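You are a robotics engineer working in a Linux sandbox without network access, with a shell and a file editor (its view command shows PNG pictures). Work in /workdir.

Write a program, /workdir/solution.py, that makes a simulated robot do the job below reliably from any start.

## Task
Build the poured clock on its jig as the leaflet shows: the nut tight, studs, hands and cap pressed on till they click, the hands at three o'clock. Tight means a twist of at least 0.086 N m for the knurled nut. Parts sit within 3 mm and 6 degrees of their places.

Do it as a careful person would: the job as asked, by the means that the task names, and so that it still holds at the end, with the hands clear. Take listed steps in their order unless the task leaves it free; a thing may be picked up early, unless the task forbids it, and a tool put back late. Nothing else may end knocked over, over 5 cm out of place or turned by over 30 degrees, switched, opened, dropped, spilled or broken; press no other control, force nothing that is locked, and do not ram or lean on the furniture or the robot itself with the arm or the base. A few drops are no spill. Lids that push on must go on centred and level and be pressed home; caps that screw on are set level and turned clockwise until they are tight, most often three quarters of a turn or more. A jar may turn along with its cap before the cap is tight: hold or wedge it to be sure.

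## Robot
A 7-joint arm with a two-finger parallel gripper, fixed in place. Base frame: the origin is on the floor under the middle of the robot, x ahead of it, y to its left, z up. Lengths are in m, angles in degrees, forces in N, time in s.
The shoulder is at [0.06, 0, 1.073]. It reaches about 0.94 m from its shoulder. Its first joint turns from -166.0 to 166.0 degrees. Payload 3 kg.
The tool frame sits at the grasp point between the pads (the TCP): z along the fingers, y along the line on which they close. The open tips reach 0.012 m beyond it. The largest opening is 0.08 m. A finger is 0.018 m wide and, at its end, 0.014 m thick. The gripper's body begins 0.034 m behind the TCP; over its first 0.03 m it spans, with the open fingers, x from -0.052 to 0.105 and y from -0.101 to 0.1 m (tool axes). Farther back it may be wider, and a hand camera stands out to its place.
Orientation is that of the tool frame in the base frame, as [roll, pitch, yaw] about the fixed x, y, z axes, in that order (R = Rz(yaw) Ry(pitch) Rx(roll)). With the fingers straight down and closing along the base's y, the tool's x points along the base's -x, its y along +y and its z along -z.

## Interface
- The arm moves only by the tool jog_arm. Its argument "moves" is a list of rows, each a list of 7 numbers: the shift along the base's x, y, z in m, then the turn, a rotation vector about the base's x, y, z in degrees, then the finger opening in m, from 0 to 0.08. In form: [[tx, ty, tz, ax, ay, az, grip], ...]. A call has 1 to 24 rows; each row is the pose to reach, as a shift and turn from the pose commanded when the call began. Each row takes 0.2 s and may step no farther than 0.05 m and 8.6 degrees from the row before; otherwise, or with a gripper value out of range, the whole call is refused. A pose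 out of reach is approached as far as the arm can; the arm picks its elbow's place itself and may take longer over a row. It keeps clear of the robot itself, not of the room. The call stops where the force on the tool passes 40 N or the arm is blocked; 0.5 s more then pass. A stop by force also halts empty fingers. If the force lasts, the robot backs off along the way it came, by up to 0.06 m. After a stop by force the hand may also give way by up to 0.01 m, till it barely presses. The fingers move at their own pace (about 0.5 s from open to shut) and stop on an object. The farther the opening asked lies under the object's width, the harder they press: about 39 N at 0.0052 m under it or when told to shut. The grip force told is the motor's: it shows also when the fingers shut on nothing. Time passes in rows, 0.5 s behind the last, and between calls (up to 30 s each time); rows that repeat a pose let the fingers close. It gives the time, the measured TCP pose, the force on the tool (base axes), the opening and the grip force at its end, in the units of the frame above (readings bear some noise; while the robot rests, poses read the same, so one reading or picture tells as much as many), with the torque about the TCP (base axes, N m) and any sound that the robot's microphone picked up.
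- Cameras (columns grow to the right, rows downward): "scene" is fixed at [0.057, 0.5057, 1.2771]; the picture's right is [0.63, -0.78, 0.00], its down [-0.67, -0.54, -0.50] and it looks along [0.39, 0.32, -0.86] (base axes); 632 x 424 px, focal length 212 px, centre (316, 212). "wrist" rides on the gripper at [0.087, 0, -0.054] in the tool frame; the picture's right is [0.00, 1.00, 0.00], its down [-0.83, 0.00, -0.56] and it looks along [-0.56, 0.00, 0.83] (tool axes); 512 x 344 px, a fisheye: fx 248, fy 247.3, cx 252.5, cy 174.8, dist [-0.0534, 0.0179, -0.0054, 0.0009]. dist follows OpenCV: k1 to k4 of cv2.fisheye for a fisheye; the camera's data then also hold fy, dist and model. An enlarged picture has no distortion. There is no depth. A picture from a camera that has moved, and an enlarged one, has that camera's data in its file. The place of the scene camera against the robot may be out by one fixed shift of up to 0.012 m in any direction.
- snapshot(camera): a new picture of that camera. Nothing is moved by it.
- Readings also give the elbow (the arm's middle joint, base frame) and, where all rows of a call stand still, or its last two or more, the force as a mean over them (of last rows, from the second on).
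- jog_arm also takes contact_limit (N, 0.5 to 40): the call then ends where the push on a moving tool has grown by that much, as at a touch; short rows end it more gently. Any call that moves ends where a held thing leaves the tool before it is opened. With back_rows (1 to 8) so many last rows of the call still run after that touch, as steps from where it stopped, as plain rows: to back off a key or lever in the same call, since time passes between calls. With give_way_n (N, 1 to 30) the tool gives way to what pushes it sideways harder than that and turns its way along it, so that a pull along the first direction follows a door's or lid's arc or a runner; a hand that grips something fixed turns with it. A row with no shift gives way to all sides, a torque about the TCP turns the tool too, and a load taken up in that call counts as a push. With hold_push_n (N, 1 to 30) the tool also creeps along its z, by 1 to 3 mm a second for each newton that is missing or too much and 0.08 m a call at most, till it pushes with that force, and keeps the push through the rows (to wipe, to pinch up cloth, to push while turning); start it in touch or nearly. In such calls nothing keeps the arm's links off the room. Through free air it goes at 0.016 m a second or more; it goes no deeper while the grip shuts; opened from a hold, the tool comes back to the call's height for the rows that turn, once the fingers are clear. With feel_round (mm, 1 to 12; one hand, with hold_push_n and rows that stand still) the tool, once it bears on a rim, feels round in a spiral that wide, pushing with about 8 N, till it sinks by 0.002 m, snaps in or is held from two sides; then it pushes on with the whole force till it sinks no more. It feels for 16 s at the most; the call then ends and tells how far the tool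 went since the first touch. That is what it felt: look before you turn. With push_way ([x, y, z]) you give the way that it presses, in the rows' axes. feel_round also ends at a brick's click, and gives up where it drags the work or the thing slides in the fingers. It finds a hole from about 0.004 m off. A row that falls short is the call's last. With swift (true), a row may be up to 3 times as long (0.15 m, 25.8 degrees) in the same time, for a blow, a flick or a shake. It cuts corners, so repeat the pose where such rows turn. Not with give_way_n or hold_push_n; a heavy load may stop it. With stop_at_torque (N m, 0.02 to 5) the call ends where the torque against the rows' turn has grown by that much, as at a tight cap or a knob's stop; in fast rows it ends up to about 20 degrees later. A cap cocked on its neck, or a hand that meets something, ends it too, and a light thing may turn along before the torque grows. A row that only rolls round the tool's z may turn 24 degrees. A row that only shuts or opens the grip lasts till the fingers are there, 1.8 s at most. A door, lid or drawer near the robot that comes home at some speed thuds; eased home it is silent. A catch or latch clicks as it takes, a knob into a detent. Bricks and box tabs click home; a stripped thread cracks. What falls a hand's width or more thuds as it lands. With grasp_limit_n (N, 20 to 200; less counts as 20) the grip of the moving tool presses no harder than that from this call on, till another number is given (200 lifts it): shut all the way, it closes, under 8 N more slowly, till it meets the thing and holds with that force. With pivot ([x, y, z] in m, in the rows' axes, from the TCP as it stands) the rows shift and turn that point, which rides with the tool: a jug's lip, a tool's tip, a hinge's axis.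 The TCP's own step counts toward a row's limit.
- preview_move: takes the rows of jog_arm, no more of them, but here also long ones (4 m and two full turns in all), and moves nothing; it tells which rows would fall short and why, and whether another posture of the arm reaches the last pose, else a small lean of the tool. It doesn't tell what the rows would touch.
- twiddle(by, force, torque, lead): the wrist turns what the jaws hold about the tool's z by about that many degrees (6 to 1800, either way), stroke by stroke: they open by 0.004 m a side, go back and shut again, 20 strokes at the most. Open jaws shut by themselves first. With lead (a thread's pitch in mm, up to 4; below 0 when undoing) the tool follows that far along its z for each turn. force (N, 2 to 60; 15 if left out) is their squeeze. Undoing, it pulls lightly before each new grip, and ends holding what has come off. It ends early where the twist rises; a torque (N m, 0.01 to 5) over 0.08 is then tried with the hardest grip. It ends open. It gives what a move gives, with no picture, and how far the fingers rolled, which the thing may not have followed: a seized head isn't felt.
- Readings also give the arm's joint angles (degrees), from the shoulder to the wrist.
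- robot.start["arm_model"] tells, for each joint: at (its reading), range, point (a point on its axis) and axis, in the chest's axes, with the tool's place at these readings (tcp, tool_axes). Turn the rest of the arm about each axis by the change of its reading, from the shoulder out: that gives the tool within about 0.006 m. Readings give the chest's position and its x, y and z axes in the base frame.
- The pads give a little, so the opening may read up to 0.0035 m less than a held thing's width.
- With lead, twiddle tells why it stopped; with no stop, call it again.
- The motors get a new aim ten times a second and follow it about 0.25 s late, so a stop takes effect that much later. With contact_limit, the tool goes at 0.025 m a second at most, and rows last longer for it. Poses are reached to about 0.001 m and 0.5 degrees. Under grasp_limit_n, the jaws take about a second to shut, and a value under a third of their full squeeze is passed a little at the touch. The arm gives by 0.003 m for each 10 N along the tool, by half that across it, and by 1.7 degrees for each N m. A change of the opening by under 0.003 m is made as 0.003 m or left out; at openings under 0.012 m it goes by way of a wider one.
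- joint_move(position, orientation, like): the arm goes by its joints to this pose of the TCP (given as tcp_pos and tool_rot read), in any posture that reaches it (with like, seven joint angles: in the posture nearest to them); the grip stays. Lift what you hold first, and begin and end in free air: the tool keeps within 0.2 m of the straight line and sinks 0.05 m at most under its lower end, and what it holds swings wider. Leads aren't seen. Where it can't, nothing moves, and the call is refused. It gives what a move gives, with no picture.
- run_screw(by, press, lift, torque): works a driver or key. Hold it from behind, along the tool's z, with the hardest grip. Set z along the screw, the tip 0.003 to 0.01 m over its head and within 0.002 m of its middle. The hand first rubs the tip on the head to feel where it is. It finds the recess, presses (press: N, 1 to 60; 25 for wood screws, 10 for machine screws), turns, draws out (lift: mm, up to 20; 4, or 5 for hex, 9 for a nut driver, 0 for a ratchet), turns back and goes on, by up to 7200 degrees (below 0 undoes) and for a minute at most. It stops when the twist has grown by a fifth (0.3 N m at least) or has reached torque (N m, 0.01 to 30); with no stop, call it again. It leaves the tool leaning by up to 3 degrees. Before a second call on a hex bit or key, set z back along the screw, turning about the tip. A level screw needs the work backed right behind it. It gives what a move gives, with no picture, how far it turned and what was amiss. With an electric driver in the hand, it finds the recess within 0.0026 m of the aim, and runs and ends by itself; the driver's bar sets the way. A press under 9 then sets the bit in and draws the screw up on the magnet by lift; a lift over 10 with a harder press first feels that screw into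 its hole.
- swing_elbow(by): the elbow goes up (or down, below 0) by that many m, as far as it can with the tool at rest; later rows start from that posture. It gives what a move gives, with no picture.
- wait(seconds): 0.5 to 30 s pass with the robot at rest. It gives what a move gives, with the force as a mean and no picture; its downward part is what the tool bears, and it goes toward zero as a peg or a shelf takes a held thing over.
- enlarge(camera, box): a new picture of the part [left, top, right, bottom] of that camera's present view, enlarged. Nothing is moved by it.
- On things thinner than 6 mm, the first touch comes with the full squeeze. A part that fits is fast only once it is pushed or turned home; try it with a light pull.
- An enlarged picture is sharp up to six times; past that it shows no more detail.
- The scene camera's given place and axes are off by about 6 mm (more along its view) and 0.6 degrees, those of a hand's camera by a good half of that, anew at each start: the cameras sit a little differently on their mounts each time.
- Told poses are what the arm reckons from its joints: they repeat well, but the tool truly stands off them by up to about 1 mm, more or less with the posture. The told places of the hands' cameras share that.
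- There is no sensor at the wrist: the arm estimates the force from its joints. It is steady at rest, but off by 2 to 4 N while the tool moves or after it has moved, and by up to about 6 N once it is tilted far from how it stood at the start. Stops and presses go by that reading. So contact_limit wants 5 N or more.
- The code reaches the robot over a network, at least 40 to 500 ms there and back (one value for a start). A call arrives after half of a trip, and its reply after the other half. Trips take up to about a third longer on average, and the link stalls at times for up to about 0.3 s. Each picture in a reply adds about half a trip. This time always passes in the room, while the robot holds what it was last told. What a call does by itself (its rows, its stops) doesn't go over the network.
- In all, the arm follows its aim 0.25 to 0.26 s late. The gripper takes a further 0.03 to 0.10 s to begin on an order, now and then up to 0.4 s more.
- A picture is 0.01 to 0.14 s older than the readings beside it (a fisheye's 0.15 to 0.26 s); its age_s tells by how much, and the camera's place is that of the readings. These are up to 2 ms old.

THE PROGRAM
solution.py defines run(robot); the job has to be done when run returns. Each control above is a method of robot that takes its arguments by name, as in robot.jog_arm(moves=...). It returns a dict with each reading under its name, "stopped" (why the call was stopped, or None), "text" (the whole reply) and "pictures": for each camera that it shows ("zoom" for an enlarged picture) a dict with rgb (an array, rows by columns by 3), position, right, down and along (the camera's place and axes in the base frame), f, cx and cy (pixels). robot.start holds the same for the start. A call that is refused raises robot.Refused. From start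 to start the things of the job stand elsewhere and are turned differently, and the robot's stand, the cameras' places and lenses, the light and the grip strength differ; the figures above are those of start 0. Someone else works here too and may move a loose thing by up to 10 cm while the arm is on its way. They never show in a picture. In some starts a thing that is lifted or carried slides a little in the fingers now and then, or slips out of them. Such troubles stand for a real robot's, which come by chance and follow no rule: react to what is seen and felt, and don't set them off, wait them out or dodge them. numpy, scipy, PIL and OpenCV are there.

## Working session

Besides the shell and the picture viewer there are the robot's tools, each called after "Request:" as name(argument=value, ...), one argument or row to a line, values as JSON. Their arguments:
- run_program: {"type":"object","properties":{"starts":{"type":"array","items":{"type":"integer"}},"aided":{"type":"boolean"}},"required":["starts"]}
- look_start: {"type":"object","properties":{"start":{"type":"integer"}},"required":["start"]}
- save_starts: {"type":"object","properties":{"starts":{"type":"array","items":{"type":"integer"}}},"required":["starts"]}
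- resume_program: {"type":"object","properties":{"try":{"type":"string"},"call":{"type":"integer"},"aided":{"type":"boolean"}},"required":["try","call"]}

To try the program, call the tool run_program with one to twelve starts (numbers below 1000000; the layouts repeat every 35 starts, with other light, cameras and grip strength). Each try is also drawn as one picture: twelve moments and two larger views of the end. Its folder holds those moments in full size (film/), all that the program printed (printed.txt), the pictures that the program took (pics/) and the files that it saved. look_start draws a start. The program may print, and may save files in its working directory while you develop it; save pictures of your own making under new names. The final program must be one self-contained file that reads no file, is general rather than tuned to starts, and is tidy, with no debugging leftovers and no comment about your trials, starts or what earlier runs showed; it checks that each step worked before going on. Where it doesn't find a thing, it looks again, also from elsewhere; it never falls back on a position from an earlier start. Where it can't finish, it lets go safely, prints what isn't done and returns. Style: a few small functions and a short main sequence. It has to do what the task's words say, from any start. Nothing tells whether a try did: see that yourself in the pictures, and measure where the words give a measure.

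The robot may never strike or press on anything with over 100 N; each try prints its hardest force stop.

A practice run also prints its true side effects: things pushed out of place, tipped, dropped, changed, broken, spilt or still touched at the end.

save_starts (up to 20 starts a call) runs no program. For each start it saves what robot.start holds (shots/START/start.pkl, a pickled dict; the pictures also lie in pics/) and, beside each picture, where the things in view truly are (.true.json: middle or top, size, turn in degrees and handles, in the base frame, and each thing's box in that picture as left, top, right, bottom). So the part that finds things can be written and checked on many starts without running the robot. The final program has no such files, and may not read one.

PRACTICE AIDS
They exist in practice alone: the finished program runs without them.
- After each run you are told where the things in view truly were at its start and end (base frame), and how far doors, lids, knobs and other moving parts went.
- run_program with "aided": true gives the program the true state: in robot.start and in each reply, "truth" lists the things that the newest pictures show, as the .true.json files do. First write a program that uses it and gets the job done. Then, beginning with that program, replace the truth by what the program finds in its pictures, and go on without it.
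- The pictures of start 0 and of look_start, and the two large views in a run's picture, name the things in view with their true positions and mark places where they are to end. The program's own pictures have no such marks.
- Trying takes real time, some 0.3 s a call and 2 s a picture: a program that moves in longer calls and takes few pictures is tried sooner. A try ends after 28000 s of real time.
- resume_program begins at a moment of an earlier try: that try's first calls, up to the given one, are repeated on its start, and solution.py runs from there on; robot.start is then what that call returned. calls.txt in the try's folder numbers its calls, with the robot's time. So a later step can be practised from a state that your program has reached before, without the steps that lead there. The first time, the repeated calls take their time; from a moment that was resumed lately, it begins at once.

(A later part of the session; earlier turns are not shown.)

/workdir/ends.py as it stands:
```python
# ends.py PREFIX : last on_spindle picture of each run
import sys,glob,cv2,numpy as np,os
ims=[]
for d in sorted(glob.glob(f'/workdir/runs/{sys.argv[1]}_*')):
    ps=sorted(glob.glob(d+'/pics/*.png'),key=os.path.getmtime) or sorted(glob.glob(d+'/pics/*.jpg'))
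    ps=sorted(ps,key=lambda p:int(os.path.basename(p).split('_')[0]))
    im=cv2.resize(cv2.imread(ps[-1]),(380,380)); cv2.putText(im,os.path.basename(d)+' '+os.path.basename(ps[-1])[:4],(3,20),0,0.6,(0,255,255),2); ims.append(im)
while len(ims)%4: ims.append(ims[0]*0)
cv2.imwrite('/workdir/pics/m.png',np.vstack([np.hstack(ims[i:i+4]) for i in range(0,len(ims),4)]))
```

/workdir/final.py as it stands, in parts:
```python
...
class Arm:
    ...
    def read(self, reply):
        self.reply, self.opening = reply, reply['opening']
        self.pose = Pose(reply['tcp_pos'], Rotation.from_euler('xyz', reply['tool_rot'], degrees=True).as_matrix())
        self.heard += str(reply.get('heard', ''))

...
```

Request:
run_program(
  starts=[101,102,103,104,105,106,107,108,109,110,111,112],
)

```text
start 101: the program ran to its end; ended at 1320 s after 621 calls; force stops 0; side effects: none; picture: runs/044_start101/film.png
truly, at the start (base frame, m): clock movement middle [0.142, 0.517, 0.769], turned -176.0 degrees; heart clock face middle [0.0, 0.781, 0.776], turned -73.0 degrees; rubber washer middle [0.387, 0.249, 0.758], turned 137.0 degrees; brass washer middle [0.431, 0.208, 0.758], turned 137.0 degrees; gold hour stud middle [0.299, 0.458, 0.755], turned 125.0 degrees; gold hour stud middle [0.318, 0.431, 0.755], turned 125.0 degrees; gold hour stud middle [0.336, 0.404, 0.755], turned 125.0 degrees; gold hour stud middle [0.355, 0.377, 0.755], turned 125.0 degrees; white hour stud middle [0.408, 0.681, 0.748], turned 50.0 degrees; white hour stud middle [0.364, 0.423, 0.755], turned 125.0 degrees; white hour stud middle [0.426, 0.616, 0.748], turned -171.0 degrees; white hour stud middle [0.457, 0.57, 0.748], turned -63.0 degrees; white hour stud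 middle [0.391, 0.441, 0.755], turned 125.0 degrees; white hour stud middle [0.547, 0.568, 0.748], turned 11.0 degrees; knurled nut middle [0.421, 0.286, 0.761], turned 137.0 degrees; hour hand middle [0.463, 0.315, 0.76], turned -43.0 degrees
truly, at the end (base frame, m): heart clock face middle [0.269, 0.622, 0.781], turned -47.0 degrees; gold hour stud middle [0.233, 0.671, 0.786], turned 120.0 degrees; gold hour stud middle [0.314, 0.582, 0.786], turned 79.0 degrees; gold hour stud middle [0.229, 0.586, 0.786], turned 106.0 degrees; gold hour stud middle [0.317, 0.667, 0.786], turned 94.0 degrees; white hour stud middle [0.255, 0.569, 0.786], turned 6.0 degrees; white hour stud middle [0.215, 0.613, 0.786], turned -115.0 degrees; white hour stud middle [0.332, 0.64, 0.786], turned 129.0 degrees; white hour stud middle [0.216, 0.644, 0.786], turned 118.0 degrees; white hour stud middle [0.331, 0.609, 0.786], turned -171.0 degrees; white hour stud middle [0.26, 0.685, 0.786], turned -63.0 degrees; white hour stud middle [0.286, 0.568, 0.786], turned 139.0 degrees; white hour stud middle [0.291, 0.684, 0.786], turned 119.0 degrees; knurled nut middle [0.272, 0.626, 0.79], turned 162.0 degrees; hour hand middle [0.283, 0.614, 0.8], turned -49.0 degrees; minute hand middle [0.29, 0.642, 0.807], turned -49.0 degrees

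start 102: the program ran to its end; ended at 1720 s after 737 calls; force stops 0; side effects: none; picture: runs/044_start102/film.png
truly, at the start (base frame, m): clock movement middle [0.157, 0.432, 0.769], turned -123.0 degrees; heart clock face middle [0.131, 0.729, 0.776], turned -47.0 degrees; rubber washer middle [0.405, 0.218, 0.758], turned 138.0 degrees; knurled nut middle [0.439, 0.255, 0.761], turned 138.0 degrees; hour hand middle [0.481, 0.284, 0.76], turned -42.0 degrees; minute hand middle [0.553, 0.284, 0.76], turned -42.0 degrees; face rest middle [0.135, 0.734, 0.756], turned -41.0 degrees
truly, at the end (base frame, m): heart clock face middle [0.269, 0.551, 0.781], turned -46.0 degrees; gold hour stud middle [0.232, 0.599, 0.786], turned 135.0 degrees; gold hour stud middle [0.314, 0.512, 0.786], turned 91.0 degrees; gold hour stud middle [0.23, 0.514, 0.786], turned 150.0 degrees; gold hour stud middle [0.316, 0.597, 0.786], turned -163.0 degrees; white hour stud middle [0.256, 0.498, 0.786], turned -176.0 degrees; white hour stud middle [0.215, 0.572, 0.786], turned -39.0 degrees; white hour stud middle [0.331, 0.57, 0.786], turned -137.0 degrees; white hour stud middle [0.215, 0.541, 0.786], turned -164.0 degrees; white hour stud middle [0.287, 0.497, 0.786], turned 136.0 degrees; white hour stud middle [0.331, 0.539, 0.786], turned 16.0 degrees; white hour stud middle [0.29, 0.613, 0.786], turned 6.0 degrees; white hour stud middle [0.259, 0.614, 0.786], turned -65.0 degrees; knurled nut middle [0.272, 0.556, 0.79], turned 161.0 degrees; hour hand middle [0.283, 0.544, 0.8], turned -47.0 degrees; minute hand middle [0.289, 0.572, 0.807], turned -46.0 degrees
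put_washer: it slipped out of the fingers
set_stud: it slipped out of the fingers
set_stud: it is no longer where it was

start 103: the program ran to its end; ended at 1362 s after 626 calls; force stops 0; side effects: none; picture: runs/044_start103/film.png
truly, at the start (base frame, m): clock movement middle [0.328, 0.302, 0.769], turned -33.0 degrees; heart clock face middle [0.114, 0.663, 0.776], turned -47.0 degrees; rubber washer middle [0.434, 0.269, 0.758], turned 130.0 degrees; brass washer middle [0.472, 0.223, 0.758], turned 130.0 degrees; gold hour stud middle [0.357, 0.421, 0.755], turned 138.0 degrees; gold hour stud middle [0.382, 0.399, 0.755], turned 138.0 degrees; gold hour stud middle [0.407, 0.377, 0.755], turned 138.0 degrees; gold hour stud middle [0.431, 0.355, 0.755], turned 138.0 degrees; white hour stud middle [0.413, 0.557, 0.748], turned -5.0 degrees; white hour stud middle [0.542, 0.543, 0.748], turned -8.0 degrees; white hour stud middle [0.548, 0.497, 0.748], turned -131.0 degrees; white hour stud middle [0.551, 0.456, 0.748], turned 91.0 degrees; white hour stud middle [0.392, 0.532, 0.748], turned -134.0 degrees; white hour stud middle [0.466, 0.523, 0.748], turned -173.0 degrees; white hour stud middle [0.503, 0.453, 0.748], turned -106.0 degrees; white hour stud middle [0.475, 0.404, 0.755], turned 138.0 degrees
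truly, at the end (base frame, m): heart clock face middle [0.268, 0.551, 0.781], turned -45.0 degrees; gold hour stud middle [0.23, 0.598, 0.786], turned 140.0 degrees; gold hour stud middle [0.229, 0.513, 0.786], turned 97.0 degrees; gold hour stud middle [0.314, 0.513, 0.786], turned 97.0 degrees; gold hour stud middle [0.315, 0.597, 0.786], turned -158.0 degrees; white hour stud middle [0.214, 0.54, 0.786], turned 62.0 degrees; white hour stud middle [0.288, 0.613, 0.786], turned 67.0 degrees; white hour stud middle [0.287, 0.497, 0.786], turned -127.0 degrees; white hour stud middle [0.33, 0.539, 0.786], turned 94.0 degrees; white hour stud middle [0.256, 0.498, 0.786], turned 108.0 degrees; white hour stud middle [0.214, 0.571, 0.786], turned -173.0 degrees; white hour stud middle [0.33, 0.57, 0.786], turned -75.0 degrees; white hour stud middle [0.257, 0.613, 0.786], turned 163.0 degrees; knurled nut middle [0.272, 0.556, 0.79], turned 159.0 degrees; hour hand middle [0.284, 0.544, 0.8], turned -46.0 degrees; minute hand middle [0.289, 0.572, 0.807], turned -45.0 degrees

start 104: the program ran to its end; ended at 1917 s after 934 calls; force stops 0; side effects: none; picture: runs/044_start104/film.png
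truly, at the start (base frame, m): clock movement middle [0.233, 0.422, 0.769], turned 107.0 degrees; heart clock face middle [0.024, 0.787, 0.776], turned -56.0 degrees; rubber washer middle [0.442, 0.312, 0.758], turned 135.0 degrees; brass washer middle [0.485, 0.27, 0.758], turned 135.0 degrees; gold hour stud middle [0.34, 0.555, 0.755], turned -21.0 degrees; gold hour stud middle [0.327, 0.484, 0.748], turned 112.0 degrees; gold hour stud middle [0.416, 0.464, 0.755], turned 135.0 degrees; gold hour stud middle [0.439, 0.44, 0.755], turned 135.0 degrees; white hour stud middle [0.393, 0.534, 0.755], turned 135.0 degrees; white hour stud middle [0.514, 0.59, 0.748], turned -173.0 degrees; white hour stud middle [0.439, 0.487, 0.755], turned 135.0 degrees; white hour stud middle [0.481, 0.61, 0.748], turned -25.0 degrees; white hour stud middle [0.413, 0.661, 0.748], turned 150.0 degrees; white hour stud middle [0.439, 0.534, 0.755], turned 135.0 degrees; white hour stud middle [0.606, 0.603, 0.748], turned -105.0 degrees; white hour stud middle [0.556, 0.494, 0.748], turned 70.0 degrees
truly, at the end (base frame, m): heart clock face middle [0.269, 0.622, 0.781], turned -46.0 degrees; gold hour stud middle [0.315, 0.583, 0.786], turned -86.0 degrees; gold hour stud middle [0.317, 0.667, 0.786], turned 81.0 degrees; gold hour stud middle [0.23, 0.584, 0.786], turned 121.0 degrees; gold hour stud middle [0.232, 0.669, 0.786], turned 164.0 degrees; white hour stud middle [0.332, 0.64, 0.786], turned 166.0 degrees; white hour stud middle [0.259, 0.684, 0.786], turned -82.0 degrees; white hour stud middle [0.331, 0.609, 0.786], turned 90.0 degrees; white hour stud middle [0.29, 0.683, 0.786], turned -167.0 degrees; white hour stud middle [0.257, 0.568, 0.786], turned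 120.0 degrees; white hour stud middle [0.288, 0.568, 0.786], turned 151.0 degrees; white hour stud middle [0.216, 0.642, 0.786], turned -150.0 degrees; white hour stud middle [0.215, 0.611, 0.786], turned 114.0 degrees; knurled nut middle [0.273, 0.626, 0.79], turned 140.0 degrees; hour hand middle [0.284, 0.614, 0.8], turned -45.0 degrees; minute hand middle [0.29, 0.643, 0.807], turned -46.0 degrees
put_washer: it slipped out of the fingers
set_stud: it is no longer where it was
set_stud: it slipped out of the fingers
set_stud: it slipped out of the fingers
set_stud: it slipped out of the fingers

start 105: the program ran to its end; ended at 1577 s after 769 calls; force stops 0; side effects: none; picture: runs/044_start105/film.png
truly, at the start (base frame, m): clock movement middle [0.196, 0.361, 0.769], turned 120.0 degrees; heart clock face middle [0.145, 0.674, 0.776], turned -61.0 degrees; rubber washer middle [0.422, 0.179, 0.758], turned 131.0 degrees; brass washer middle [0.461, 0.133, 0.758], turned 131.0 degrees; gold hour stud middle [0.373, 0.443, 0.752], turned -68.0 degrees; knurled nut middle [0.46, 0.211, 0.761], turned 131.0 degrees; hour hand middle [0.505, 0.235, 0.76], turned -49.0 degrees; minute hand middle [0.577, 0.227, 0.76], turned -49.0 degrees; face rest middle [0.151, 0.677, 0.756], turned -55.0 degrees
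truly, at the end (base frame, m): heart clock face middle [0.304, 0.517, 0.781], turned -45.0 degrees; gold hour stud middle [0.266, 0.564, 0.786], turned -158.0 degrees; gold hour stud middle [0.265, 0.479, 0.786], turned 57.0 degrees; gold hour stud middle [0.35, 0.478, 0.786], turned -174.0 degrees; gold hour stud middle [0.351, 0.563, 0.786], turned -173.0 degrees; white hour stud middle [0.366, 0.536, 0.786], turned 83.0 degrees; white hour stud middle [0.292, 0.463, 0.786], turned 111.0 degrees; white hour stud middle [0.324, 0.579, 0.786], turned 166.0 degrees; white hour stud middle [0.366, 0.505, 0.786], turned -176.0 degrees; white hour stud middle [0.323, 0.463, 0.786], turned -53.0 degrees; white hour stud middle [0.293, 0.579, 0.786], turned 9.0 degrees; white hour stud middle [0.25, 0.537, 0.786], turned 105.0 degrees; white hour stud middle [0.25, 0.506, 0.786], turned -161.0 degrees; knurled nut middle [0.308, 0.521, 0.79], turned 137.0 degrees; hour hand middle [0.319, 0.509, 0.8], turned -45.0 degrees; minute hand middle [0.324, 0.537, 0.807], turned -45.0 degrees
set_stud: it slipped out of the fingers
set_stud: it is no longer where it was
set_stud: it slipped out of the fingers

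start 106: the program ran to its end; ended at 1218 s after 628 calls; force stops 0; side effects: none; picture: runs/044_start106/film.png
truly, at the start (base frame, m): clock movement middle [0.283, 0.473, 0.769], turned -103.0 degrees; heart clock face middle [0.114, 0.82, 0.776], turned -63.0 degrees; rubber washer middle [0.441, 0.384, 0.758], turned 146.0 degrees; gold hour stud middle [0.349, 0.624, 0.752], turned -108.0 degrees; gold hour stud middle [0.328, 0.538, 0.748], turned -94.0 degrees; knurled nut middle [0.469, 0.426, 0.761], turned 146.0 degrees; hour hand middle [0.506, 0.461, 0.76], turned -34.0 degrees; minute hand middle [0.578, 0.472, 0.76], turned -34.0 degrees
truly, at the end (base frame, m): heart clock face middle [0.268, 0.694, 0.781], turned -46.0 degrees; gold hour stud middle [0.231, 0.741, 0.786], turned 137.0 degrees; gold hour stud middle [0.229, 0.656, 0.786], turned -88.0 degrees; gold hour stud middle [0.316, 0.739, 0.786], turned 111.0 degrees; gold hour stud middle [0.314, 0.654, 0.786], turned 157.0 degrees; white hour stud middle [0.214, 0.683, 0.786], turned 142.0 degrees; white hour stud middle [0.331, 0.712, 0.786], turned 119.0 degrees; white hour stud middle [0.33, 0.681, 0.786], turned 102.0 degrees; white hour stud middle [0.287, 0.639, 0.786], turned 149.0 degrees; white hour stud middle [0.256, 0.64, 0.786], turned 147.0 degrees; white hour stud middle [0.29, 0.755, 0.786], turned 178.0 degrees; white hour stud middle [0.258, 0.756, 0.786], turned 134.0 degrees; white hour stud middle [0.215, 0.714, 0.786], turned 141.0 degrees; knurled nut middle [0.272, 0.697, 0.79], turned 170.0 degrees; hour hand middle [0.284, 0.686, 0.8], turned -46.0 degrees; minute hand middle [0.288, 0.714, 0.807], turned -44.0 degrees

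start 107: the program ran to its end; ended at 1320 s after 687 calls; force stops 0; side effects: none; picture: runs/044_start107/film.png
truly, at the start (base frame, m): clock movement middle [0.516, 0.251, 0.769], turned -144.0 degrees; heart clock face middle [0.657, 0.461, 0.776], turned -129.0 degrees; rubber washer middle [0.493, -0.066, 0.758], turned 89.0 degrees; brass washer middle [0.492, -0.126, 0.758], turned 89.0 degrees; gold hour stud middle [0.608, 0.101, 0.755], turned 91.0 degrees; gold hour stud middle [0.609, 0.068, 0.755], turned 91.0 degrees; gold hour stud middle [0.61, 0.035, 0.755], turned 91.0 degrees; gold hour stud middle [0.611, 0.002, 0.755], turned 91.0 degrees; knurled nut middle [0.543, -0.067, 0.761], turned 89.0 degrees; hour hand middle [0.593, -0.08, 0.76], turned -91.0 degrees; minute hand middle [0.64, -0.135, 0.76], turned -91.0 degrees; centre cap middle [0.542, -0.127, 0.763], turned 89.0 degrees; parts board middle [0.577, -0.098, 0.75], turned -91.0 degrees; stud rack middle [0.643, 0.052, 0.747], turned -89.0 degrees
truly, at the end (base frame, m): heart clock face middle [0.679, 0.251, 0.781], turned -91.0 degrees; gold hour stud middle [0.684, 0.191, 0.786], turned 91.0 degrees; gold hour stud middle [0.745, 0.249, 0.786], turned 53.0 degrees; gold hour stud middle [0.625, 0.252, 0.786], turned 52.0 degrees; gold hour stud middle [0.687, 0.311, 0.786], turned 120.0 degrees; white hour stud middle [0.654, 0.199, 0.786], turned 97.0 degrees; white hour stud middle [0.657, 0.303, 0.786], turned -126.0 degrees; white hour stud middle [0.736, 0.219, 0.786], turned 177.0 degrees; white hour stud middle [0.714, 0.198, 0.786], turned 97.0 degrees; white hour stud middle [0.738, 0.279, 0.786], turned 60.0 degrees; white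 hour stud middle [0.633, 0.222, 0.786], turned 139.0 degrees; white hour stud middle [0.634, 0.282, 0.786], turned 83.0 degrees; white hour stud middle [0.717, 0.302, 0.786], turned -19.0 degrees; knurled nut middle [0.684, 0.251, 0.79], turned 107.0 degrees; hour hand middle [0.684, 0.234, 0.8], turned -91.0 degrees; minute hand middle [0.708, 0.25, 0.807], turned -92.0 degrees
clear_studs: it is no longer where it was
set_stud: it is no longer where it was

start 108: the program ran to its end; ended at 1311 s after 647 calls; force stops 0; side effects: none; picture: runs/044_start108/film.png
truly, at the start (base frame, m): clock movement middle [0.475, 0.019, 0.769], turned 11.0 degrees; heart clock face middle [0.642, 0.358, 0.776], turned -73.0 degrees; rubber washer middle [0.488, -0.174, 0.758], turned 88.0 degrees; brass washer middle [0.486, -0.234, 0.758], turned 88.0 degrees; gold hour stud middle [0.594, 0.05, 0.748], turned 134.0 degrees; gold hour stud middle [0.555, -0.039, 0.755], turned 89.0 degrees; gold hour stud middle [0.554, -0.072, 0.755], turned 89.0 degrees; gold hour stud middle [0.554, -0.105, 0.755], turned 89.0 degrees; white hour stud middle [0.588, -0.04, 0.755], turned 89.0 degrees; white hour stud middle [0.587, -0.073, 0.755], turned 89.0 degrees; knurled nut middle [0.538, -0.175, 0.761], turned 88.0 degrees; hour hand middle [0.587, -0.189, 0.76], turned -92.0 degrees; minute hand middle [0.634, -0.244, 0.76], turned -92.0 degrees; centre cap middle [0.536, -0.235, 0.763], turned 88.0 degrees; face rest middle [0.648, 0.36, 0.756], turned -67.0 degrees
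truly, at the end (base frame, m): heart clock face middle [0.629, 0.15, 0.781], turned -91.0 degrees; gold hour stud middle [0.637, 0.21, 0.786], turned 31.0 degrees; gold hour stud middle [0.576, 0.151, 0.786], turned 133.0 degrees; gold hour stud middle [0.634, 0.09, 0.786], turned 134.0 degrees; gold hour stud middle [0.696, 0.149, 0.786], turned 127.0 degrees; white hour stud middle [0.584, 0.181, 0.786], turned 19.0 degrees; white hour stud middle [0.605, 0.098, 0.786], turned 134.0 degrees; white hour stud middle [0.687, 0.119, 0.786], turned 164.0 degrees; white hour stud middle [0.583, 0.121, 0.786], turned -81.0 degrees; white hour stud middle [0.665, 0.097, 0.786], turned 45.0 degrees; white hour stud middle [0.688, 0.179, 0.786], turned -168.0 degrees; white hour stud middle [0.607, 0.202, 0.786], turned 122.0 degrees; white hour stud middle [0.667, 0.201, 0.786], turned 0.0 degrees; knurled nut middle [0.635, 0.15, 0.79], turned 128.0 degrees; hour hand middle [0.635, 0.134, 0.8], turned -91.0 degrees; minute hand middle [0.659, 0.15, 0.807], turned -91.0 degrees
set_stud: it slipped out of the fingers

start 109: the program ran to its end; ended at 1397 s after 696 calls; force stops 0; side effects: none; picture: runs/044_start109/film.png
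truly, at the start (base frame, m): clock movement middle [0.121, 0.428, 0.769], turned -97.0 degrees; heart clock face middle [0.042, 0.677, 0.776], turned -68.0 degrees; rubber washer middle [0.406, 0.125, 0.758], turned 136.0 degrees; brass washer middle [0.45, 0.084, 0.758], turned 136.0 degrees; gold hour stud middle [0.362, 0.353, 0.755], turned 136.0 degrees; gold hour stud middle [0.305, 0.348, 0.748], turned -1.0 degrees; gold hour stud middle [0.409, 0.307, 0.755], turned 136.0 degrees; gold hour stud middle [0.433, 0.284, 0.755], turned 136.0 degrees; white hour stud middle [0.467, 0.416, 0.748], turned -48.0 degrees; white hour stud middle [0.408, 0.354, 0.755], turned 136.0 degrees; white hour stud middle [0.442, 0.451, 0.748], turned 103.0 degrees; white hour stud middle [0.456, 0.308, 0.755], turned 136.0 degrees; white hour stud middle [0.381, 0.437, 0.748], turned -50.0 degrees; white hour stud middle [0.408, 0.554, 0.748], turned -112.0 degrees; white hour stud middle [0.532, 0.413, 0.748], turned -154.0 degrees; white hour stud middle [0.508, 0.358, 0.748], turned -122.0 degrees
truly, at the end (base frame, m): heart clock face middle [0.269, 0.48, 0.781], turned -47.0 degrees; gold hour stud middle [0.315, 0.441, 0.786], turned 97.0 degrees; gold hour stud middle [0.318, 0.526, 0.786], turned 80.0 degrees; gold hour stud middle [0.233, 0.529, 0.786], turned -163.0 degrees; gold hour stud middle [0.23, 0.444, 0.786], turned -178.0 degrees; white hour stud middle [0.287, 0.426, 0.786], turned -51.0 degrees; white hour stud middle [0.26, 0.543, 0.786], turned 165.0 degrees; white hour stud middle [0.291, 0.542, 0.786], turned -167.0 degrees; white hour stud middle [0.215, 0.471, 0.786], turned -163.0 degrees; white hour stud middle [0.331, 0.467, 0.786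], turned -141.0 degrees; white hour stud middle [0.256, 0.427, 0.786], turned 158.0 degrees; white hour stud middle [0.216, 0.502, 0.786], turned -109.0 degrees; white hour stud middle [0.332, 0.498, 0.786], turned -96.0 degrees; knurled nut middle [0.273, 0.485, 0.79], turned 136.0 degrees; hour hand middle [0.284, 0.473, 0.8], turned -46.0 degrees; minute hand middle [0.29, 0.501, 0.807], turned -47.0 degrees
clear_studs: it is no longer where it was

start 110: the program ran to its end; ended at 1601 s after 712 calls; force stops 0; side effects: none; picture: runs/044_start110/film.png
truly, at the start (base frame, m): clock movement middle [0.192, 0.476, 0.769], turned 17.0 degrees; heart clock face middle [0.063, 0.765, 0.776], turned -48.0 degrees; rubber washer middle [0.42, 0.262, 0.758], turned 126.0 degrees; brass washer middle [0.455, 0.214, 0.758], turned 126.0 degrees; gold hour stud middle [0.379, 0.471, 0.755], turned 131.0 degrees; gold hour stud middle [0.401, 0.447, 0.755], turned 131.0 degrees; gold hour stud middle [0.423, 0.422, 0.755], turned 131.0 degrees; gold hour stud middle [0.444, 0.397, 0.755], turned 131.0 degrees; white hour stud middle [0.405, 0.665, 0.748], turned -121.0 degrees; white hour stud middle [0.483, 0.536, 0.748], turned 45.0 degrees; white hour stud middle [0.522, 0.518, 0.748], turned -63.0 degrees; white hour stud middle [0.545, 0.491, 0.748], turned 66.0 degrees; white hour stud middle [0.474, 0.615, 0.748], turned -6.0 degrees; white hour stud middle [0.453, 0.637, 0.748], turned -139.0 degrees; white hour stud middle [0.523, 0.572, 0.748], turned 167.0 degrees; white hour stud middle [0.616, 0.45, 0.748], turned -180.0 degrees
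truly, at the end (base frame, m): heart clock face middle [0.304, 0.586, 0.781], turned -47.0 degrees; gold hour stud middle [0.268, 0.634, 0.786], turned 142.0 degrees; gold hour stud middle [0.353, 0.631, 0.786], turned 83.0 degrees; gold hour stud middle [0.35, 0.547, 0.786], turned 82.0 degrees; gold hour stud middle [0.265, 0.549, 0.786], turned 146.0 degrees; white hour stud middle [0.25, 0.577, 0.786], turned -89.0 degrees; white hour stud middle [0.322, 0.532, 0.786], turned 45.0 degrees; white hour stud middle [0.291, 0.533, 0.786], turned 74.0 degrees; white hour stud middle [0.367, 0.604, 0.786], turned 95.0 degrees; white hour stud middle [0.295, 0.649, 0.786], turned 8.0 degrees; white hour stud middle [0.326, 0.648, 0.786], turned 166.0 degrees; white hour stud middle [0.251, 0.608, 0.786], turned -159.0 degrees; white hour stud middle [0.366, 0.573, 0.786], turned -179.0 degrees; knurled nut middle [0.308, 0.591, 0.79], turned 153.0 degrees; hour hand middle [0.32, 0.579, 0.8], turned -46.0 degrees; minute hand middle [0.325, 0.607, 0.807], turned -45.0 degrees
clear_studs: it is no longer where it was

start 111: the program ran to its end; ended at 1415 s after 692 calls; force stops 0; side effects: none; picture: runs/044_start111/film.png
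truly, at the start (base frame, m): clock movement middle [0.472, 0.307, 0.769], turned 146.0 degrees; heart clock face middle [0.578, 0.503, 0.776], turned -91.0 degrees; rubber washer middle [0.45, -0.115, 0.758], turned 87.0 degrees; brass washer middle [0.447, -0.175, 0.758], turned 87.0 degrees; gold hour stud middle [0.496, 0.092, 0.748], turned 155.0 degrees; gold hour stud middle [0.593, 0.099, 0.748], turned -41.0 degrees; gold hour stud middle [0.622, -0.017, 0.755], turned 90.0 degrees; gold hour stud middle [0.622, -0.05, 0.755], turned 90.0 degrees; knurled nut middle [0.5, -0.118, 0.761], turned 87.0 degrees; hour hand middle [0.55, -0.132, 0.76], turned -93.0 degrees; minute hand middle [0.595, -0.188, 0.76], turned -93.0 degrees; centre cap middle [0.497, -0.178, 0.763], turned 87.0 degrees; face rest middle [0.584, 0.503, 0.756], turned -85.0 degrees
truly, at the end (base frame, m): heart clock face middle [0.63, 0.199, 0.781], turned -91.0 degrees; gold hour stud middle [0.696, 0.198, 0.786], turned 151.0 degrees; gold hour stud middle [0.638, 0.259, 0.786], turned -85.0 degrees; gold hour stud middle [0.576, 0.201, 0.786], turned 137.0 degrees; gold hour stud middle [0.634, 0.139, 0.786], turned 140.0 degrees; white hour stud middle [0.605, 0.148, 0.786], turned 129.0 degrees; white hour stud middle [0.585, 0.231, 0.786], turned -149.0 degrees; white hour stud middle [0.665, 0.147, 0.786], turned 136.0 degrees; white hour stud middle [0.687, 0.168, 0.786], turned 166.0 degrees; white hour stud middle [0.689, 0.228, 0.786], turned -129.0 degrees; white hour stud middle [0.607, 0.252, 0.786], turned 31.0 degrees; white hour stud middle [0.667, 0.25, 0.786], turned -15.0 degrees; white hour stud middle [0.583, 0.171, 0.786], turned -123.0 degrees; knurled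 nut middle [0.636, 0.2, 0.79], turned 92.0 degrees; hour hand middle [0.635, 0.183, 0.8], turned -91.0 degrees; minute hand middle [0.659, 0.2, 0.807], turned -89.0 degrees

start 112: the program ran to its end; ended at 1363 s after 636 calls; force stops 0; side effects: none; picture: runs/044_start112/film.png
truly, at the start (base frame, m): clock movement middle [0.512, 0.185, 0.769], turned 95.0 degrees; heart clock face middle [0.669, 0.441, 0.776], turned -100.0 degrees; rubber washer middle [0.629, -0.188, 0.758], turned 99.0 degrees; brass washer middle [0.638, -0.248, 0.758], turned 99.0 degrees; gold hour stud middle [0.703, 0.055, 0.748], turned 119.0 degrees; gold hour stud middle [0.658, -0.034, 0.755], turned 95.0 degrees; gold hour stud middle [0.66, -0.067, 0.755], turned 95.0 degrees; gold hour stud middle [0.663, -0.1, 0.755], turned 95.0 degrees; white hour stud middle [0.691, -0.031, 0.755], turned 95.0 degrees; white hour stud middle [0.696, -0.097, 0.755], turned 95.0 degrees; knurled nut middle [0.679, -0.181, 0.761], turned 99.0 degrees; hour hand middle [0.73, -0.185, 0.76], turned -81.0 degrees; minute hand middle [0.786, -0.23, 0.76], turned -81.0 degrees; centre cap middle [0.688, -0.24, 0.763], turned 99.0 degrees; stud rack middle [0.692, -0.048, 0.747], turned -85.0 degrees; parts board middle [0.717, -0.205, 0.75], turned -81.0 degrees
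truly, at the end (base frame, m): heart clock face middle [0.678, 0.15, 0.781], turned -91.0 degrees; gold hour stud middle [0.684, 0.209, 0.786], turned 14.0 degrees; gold hour stud middle [0.624, 0.15, 0.786], turned 142.0 degrees; gold hour stud middle [0.683, 0.089, 0.786], turned 142.0 degrees; gold hour stud middle [0.744, 0.149, 0.786], turned 142.0 degrees; white hour stud middle [0.714, 0.201, 0.786], turned -12.0 degrees; white hour stud middle [0.632, 0.12, 0.786], turned 77.0 degrees; white hour stud middle [0.632, 0.18, 0.786], turned -156.0 degrees; white hour stud middle [0.653, 0.098, 0.786], turned 106.0 degrees; white hour stud middle [0.736, 0.179, 0.786], turned -170.0 degrees; white hour stud middle [0.654, 0.202, 0.786], turned 32.0 degrees; white hour stud middle [0.736, 0.119, 0.786], turned 59.0 degrees; white hour stud middle [0.713, 0.097, 0.786], turned 106.0 degrees; knurled nut middle [0.684, 0.149, 0.79], turned 128.0 degrees; hour hand middle [0.684, 0.133, 0.8], turned -91.0 degrees; minute hand middle [0.708, 0.149, 0.806], turned -91.0 degrees
```

```bash
cd /workdir; python3 ends.py 044; grep -n twiddle runs/044_start101/calls.txt | cut -c1-260 | tail -4; for d in runs/044_*; do echo -n "$(grep -c twiddle $d/calls.txt) "; done
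```

```text
224:224 570.7 s twiddle
228:228 593.2 s twiddle
232:232 612.4 s twiddle
236:236 630.9 s twiddle
6 6 6 6 6 6 6 6 8 6 6 6 
```

View /workdir/pics/m.png

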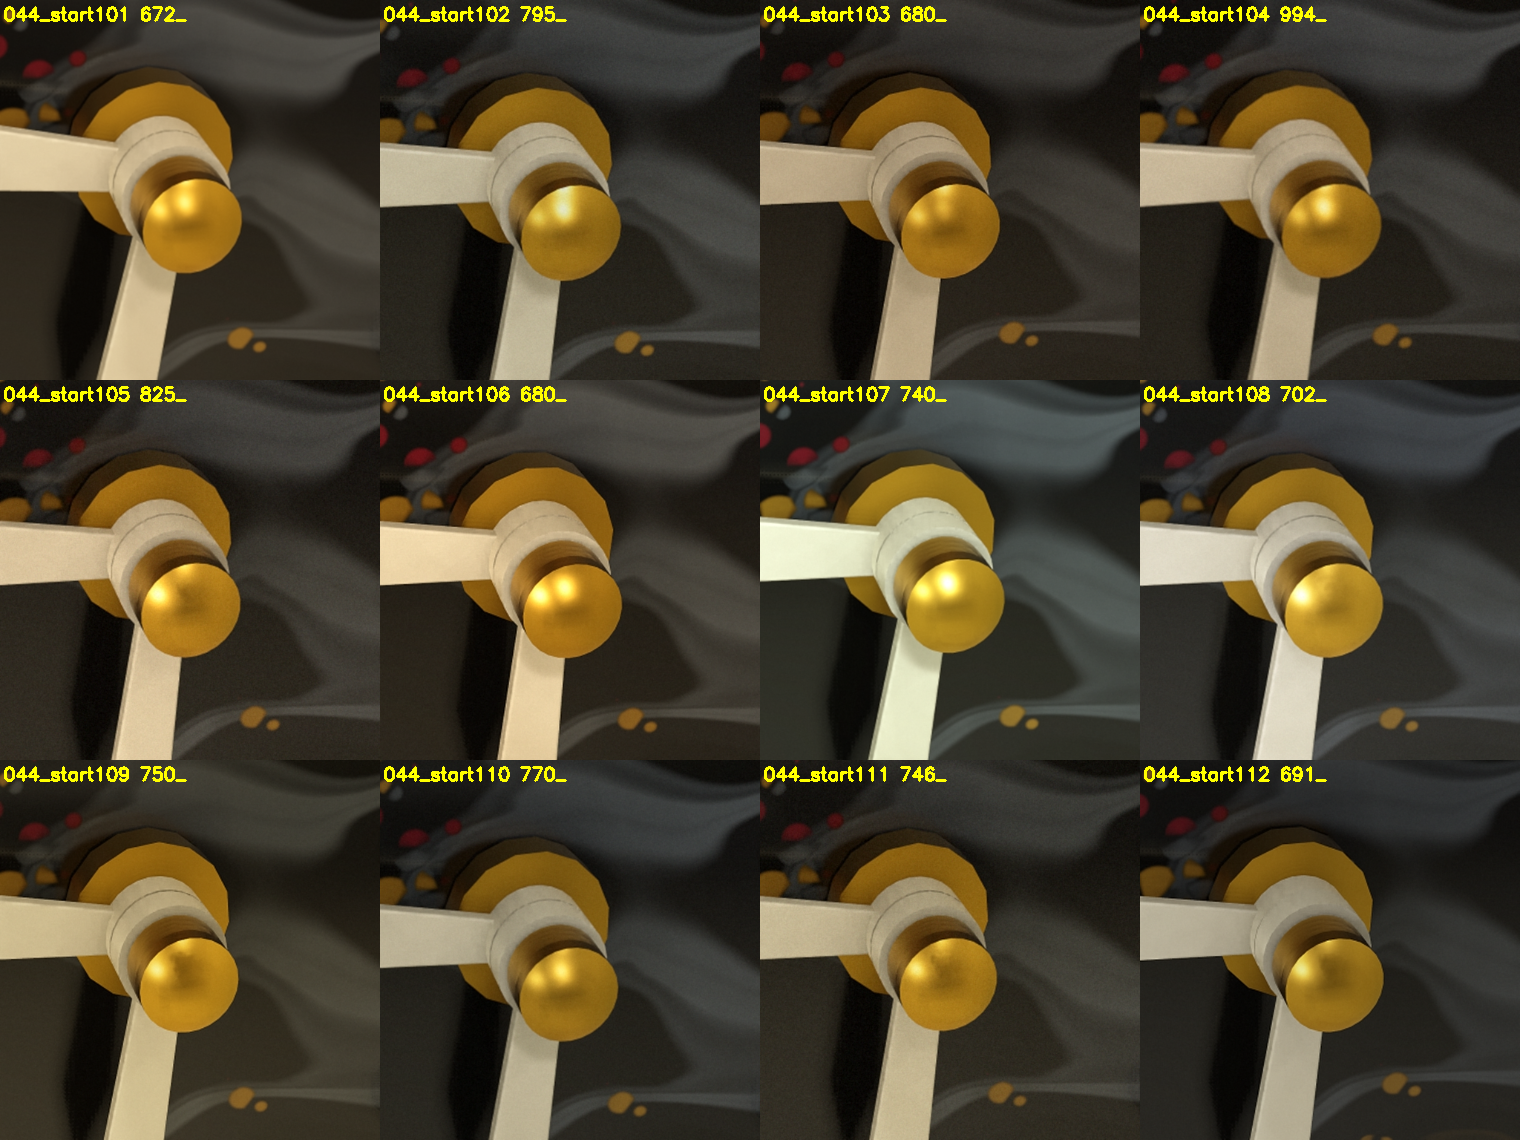

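```bash
cd /workdir && cmp solution.py final.py && echo same && wc -l solution.py && grep -n "open(\|pickle\|truth\|imwrite\|np.save\|np.load" solution.py; python3 -c "import ast;ast.parse(open('solution.py').read())"; ls
```

```text
same
1459 solution.py
ba.py
c1.py
c2.py
c3.py
c4.py
c5.py
cal.pkl
cal0.npy
cal0b.npy
devlib.py
e1.py
e2.py
e3.py
ed31.py
ed32.py
ed33.py
ed34.py
ed35.py
ed36.py
ed37.py
ed38.py
ed39.py
ed40.py
ed41.py
ed42.py
ed43.py
ed44.py
ed45.py
ed46.py
ed47.py
ed48.py
edit1.py
ends.py
final.py
g1.py
g2.py
geo.py
ik.py
lay.pkl
lay.py
laytab.py
lg.sh
lib0.py
m1.py
m2.py
m3.py
m4.py
m5.py
m6.py
m7.py
mk.sh
mont.py
off.py
old
pics
prof.py
prof2.py
rs.py
runs
s1.py
s2.py
shots
show.py
solution.py
src
start0
sv.py
t1.py
t2.py
t3.py
t4.py
t42.py
t5.py
t6.py
t7.py
t8.py
t9.py
t_hole.py
t_tilt.py
t_turn.py
u1.py
u2.py
u3.py
u4.py
u5.py
u6.py
u7.py
u8.py
v1.py
v2.py
v3.py
v4.py
v5.py
v6.py
v7.py
v8.py
w1.py
w2.py
w3.py
w4.py
w5.py
w6.py
w7.py
w8.py
x1.py
x10.py
x11.py
x12.py
x2.py
x3.py
x4.py
x5.py
x6.py
x7.py
x8.py
x9.py
x_cap.py
x_drop.py
x_drop2.py
x_pos.py
x_res.py
x_scen.py
y1.py
y2.py
y3.py
y4.py
z1.py
z2.py
z3.py
```

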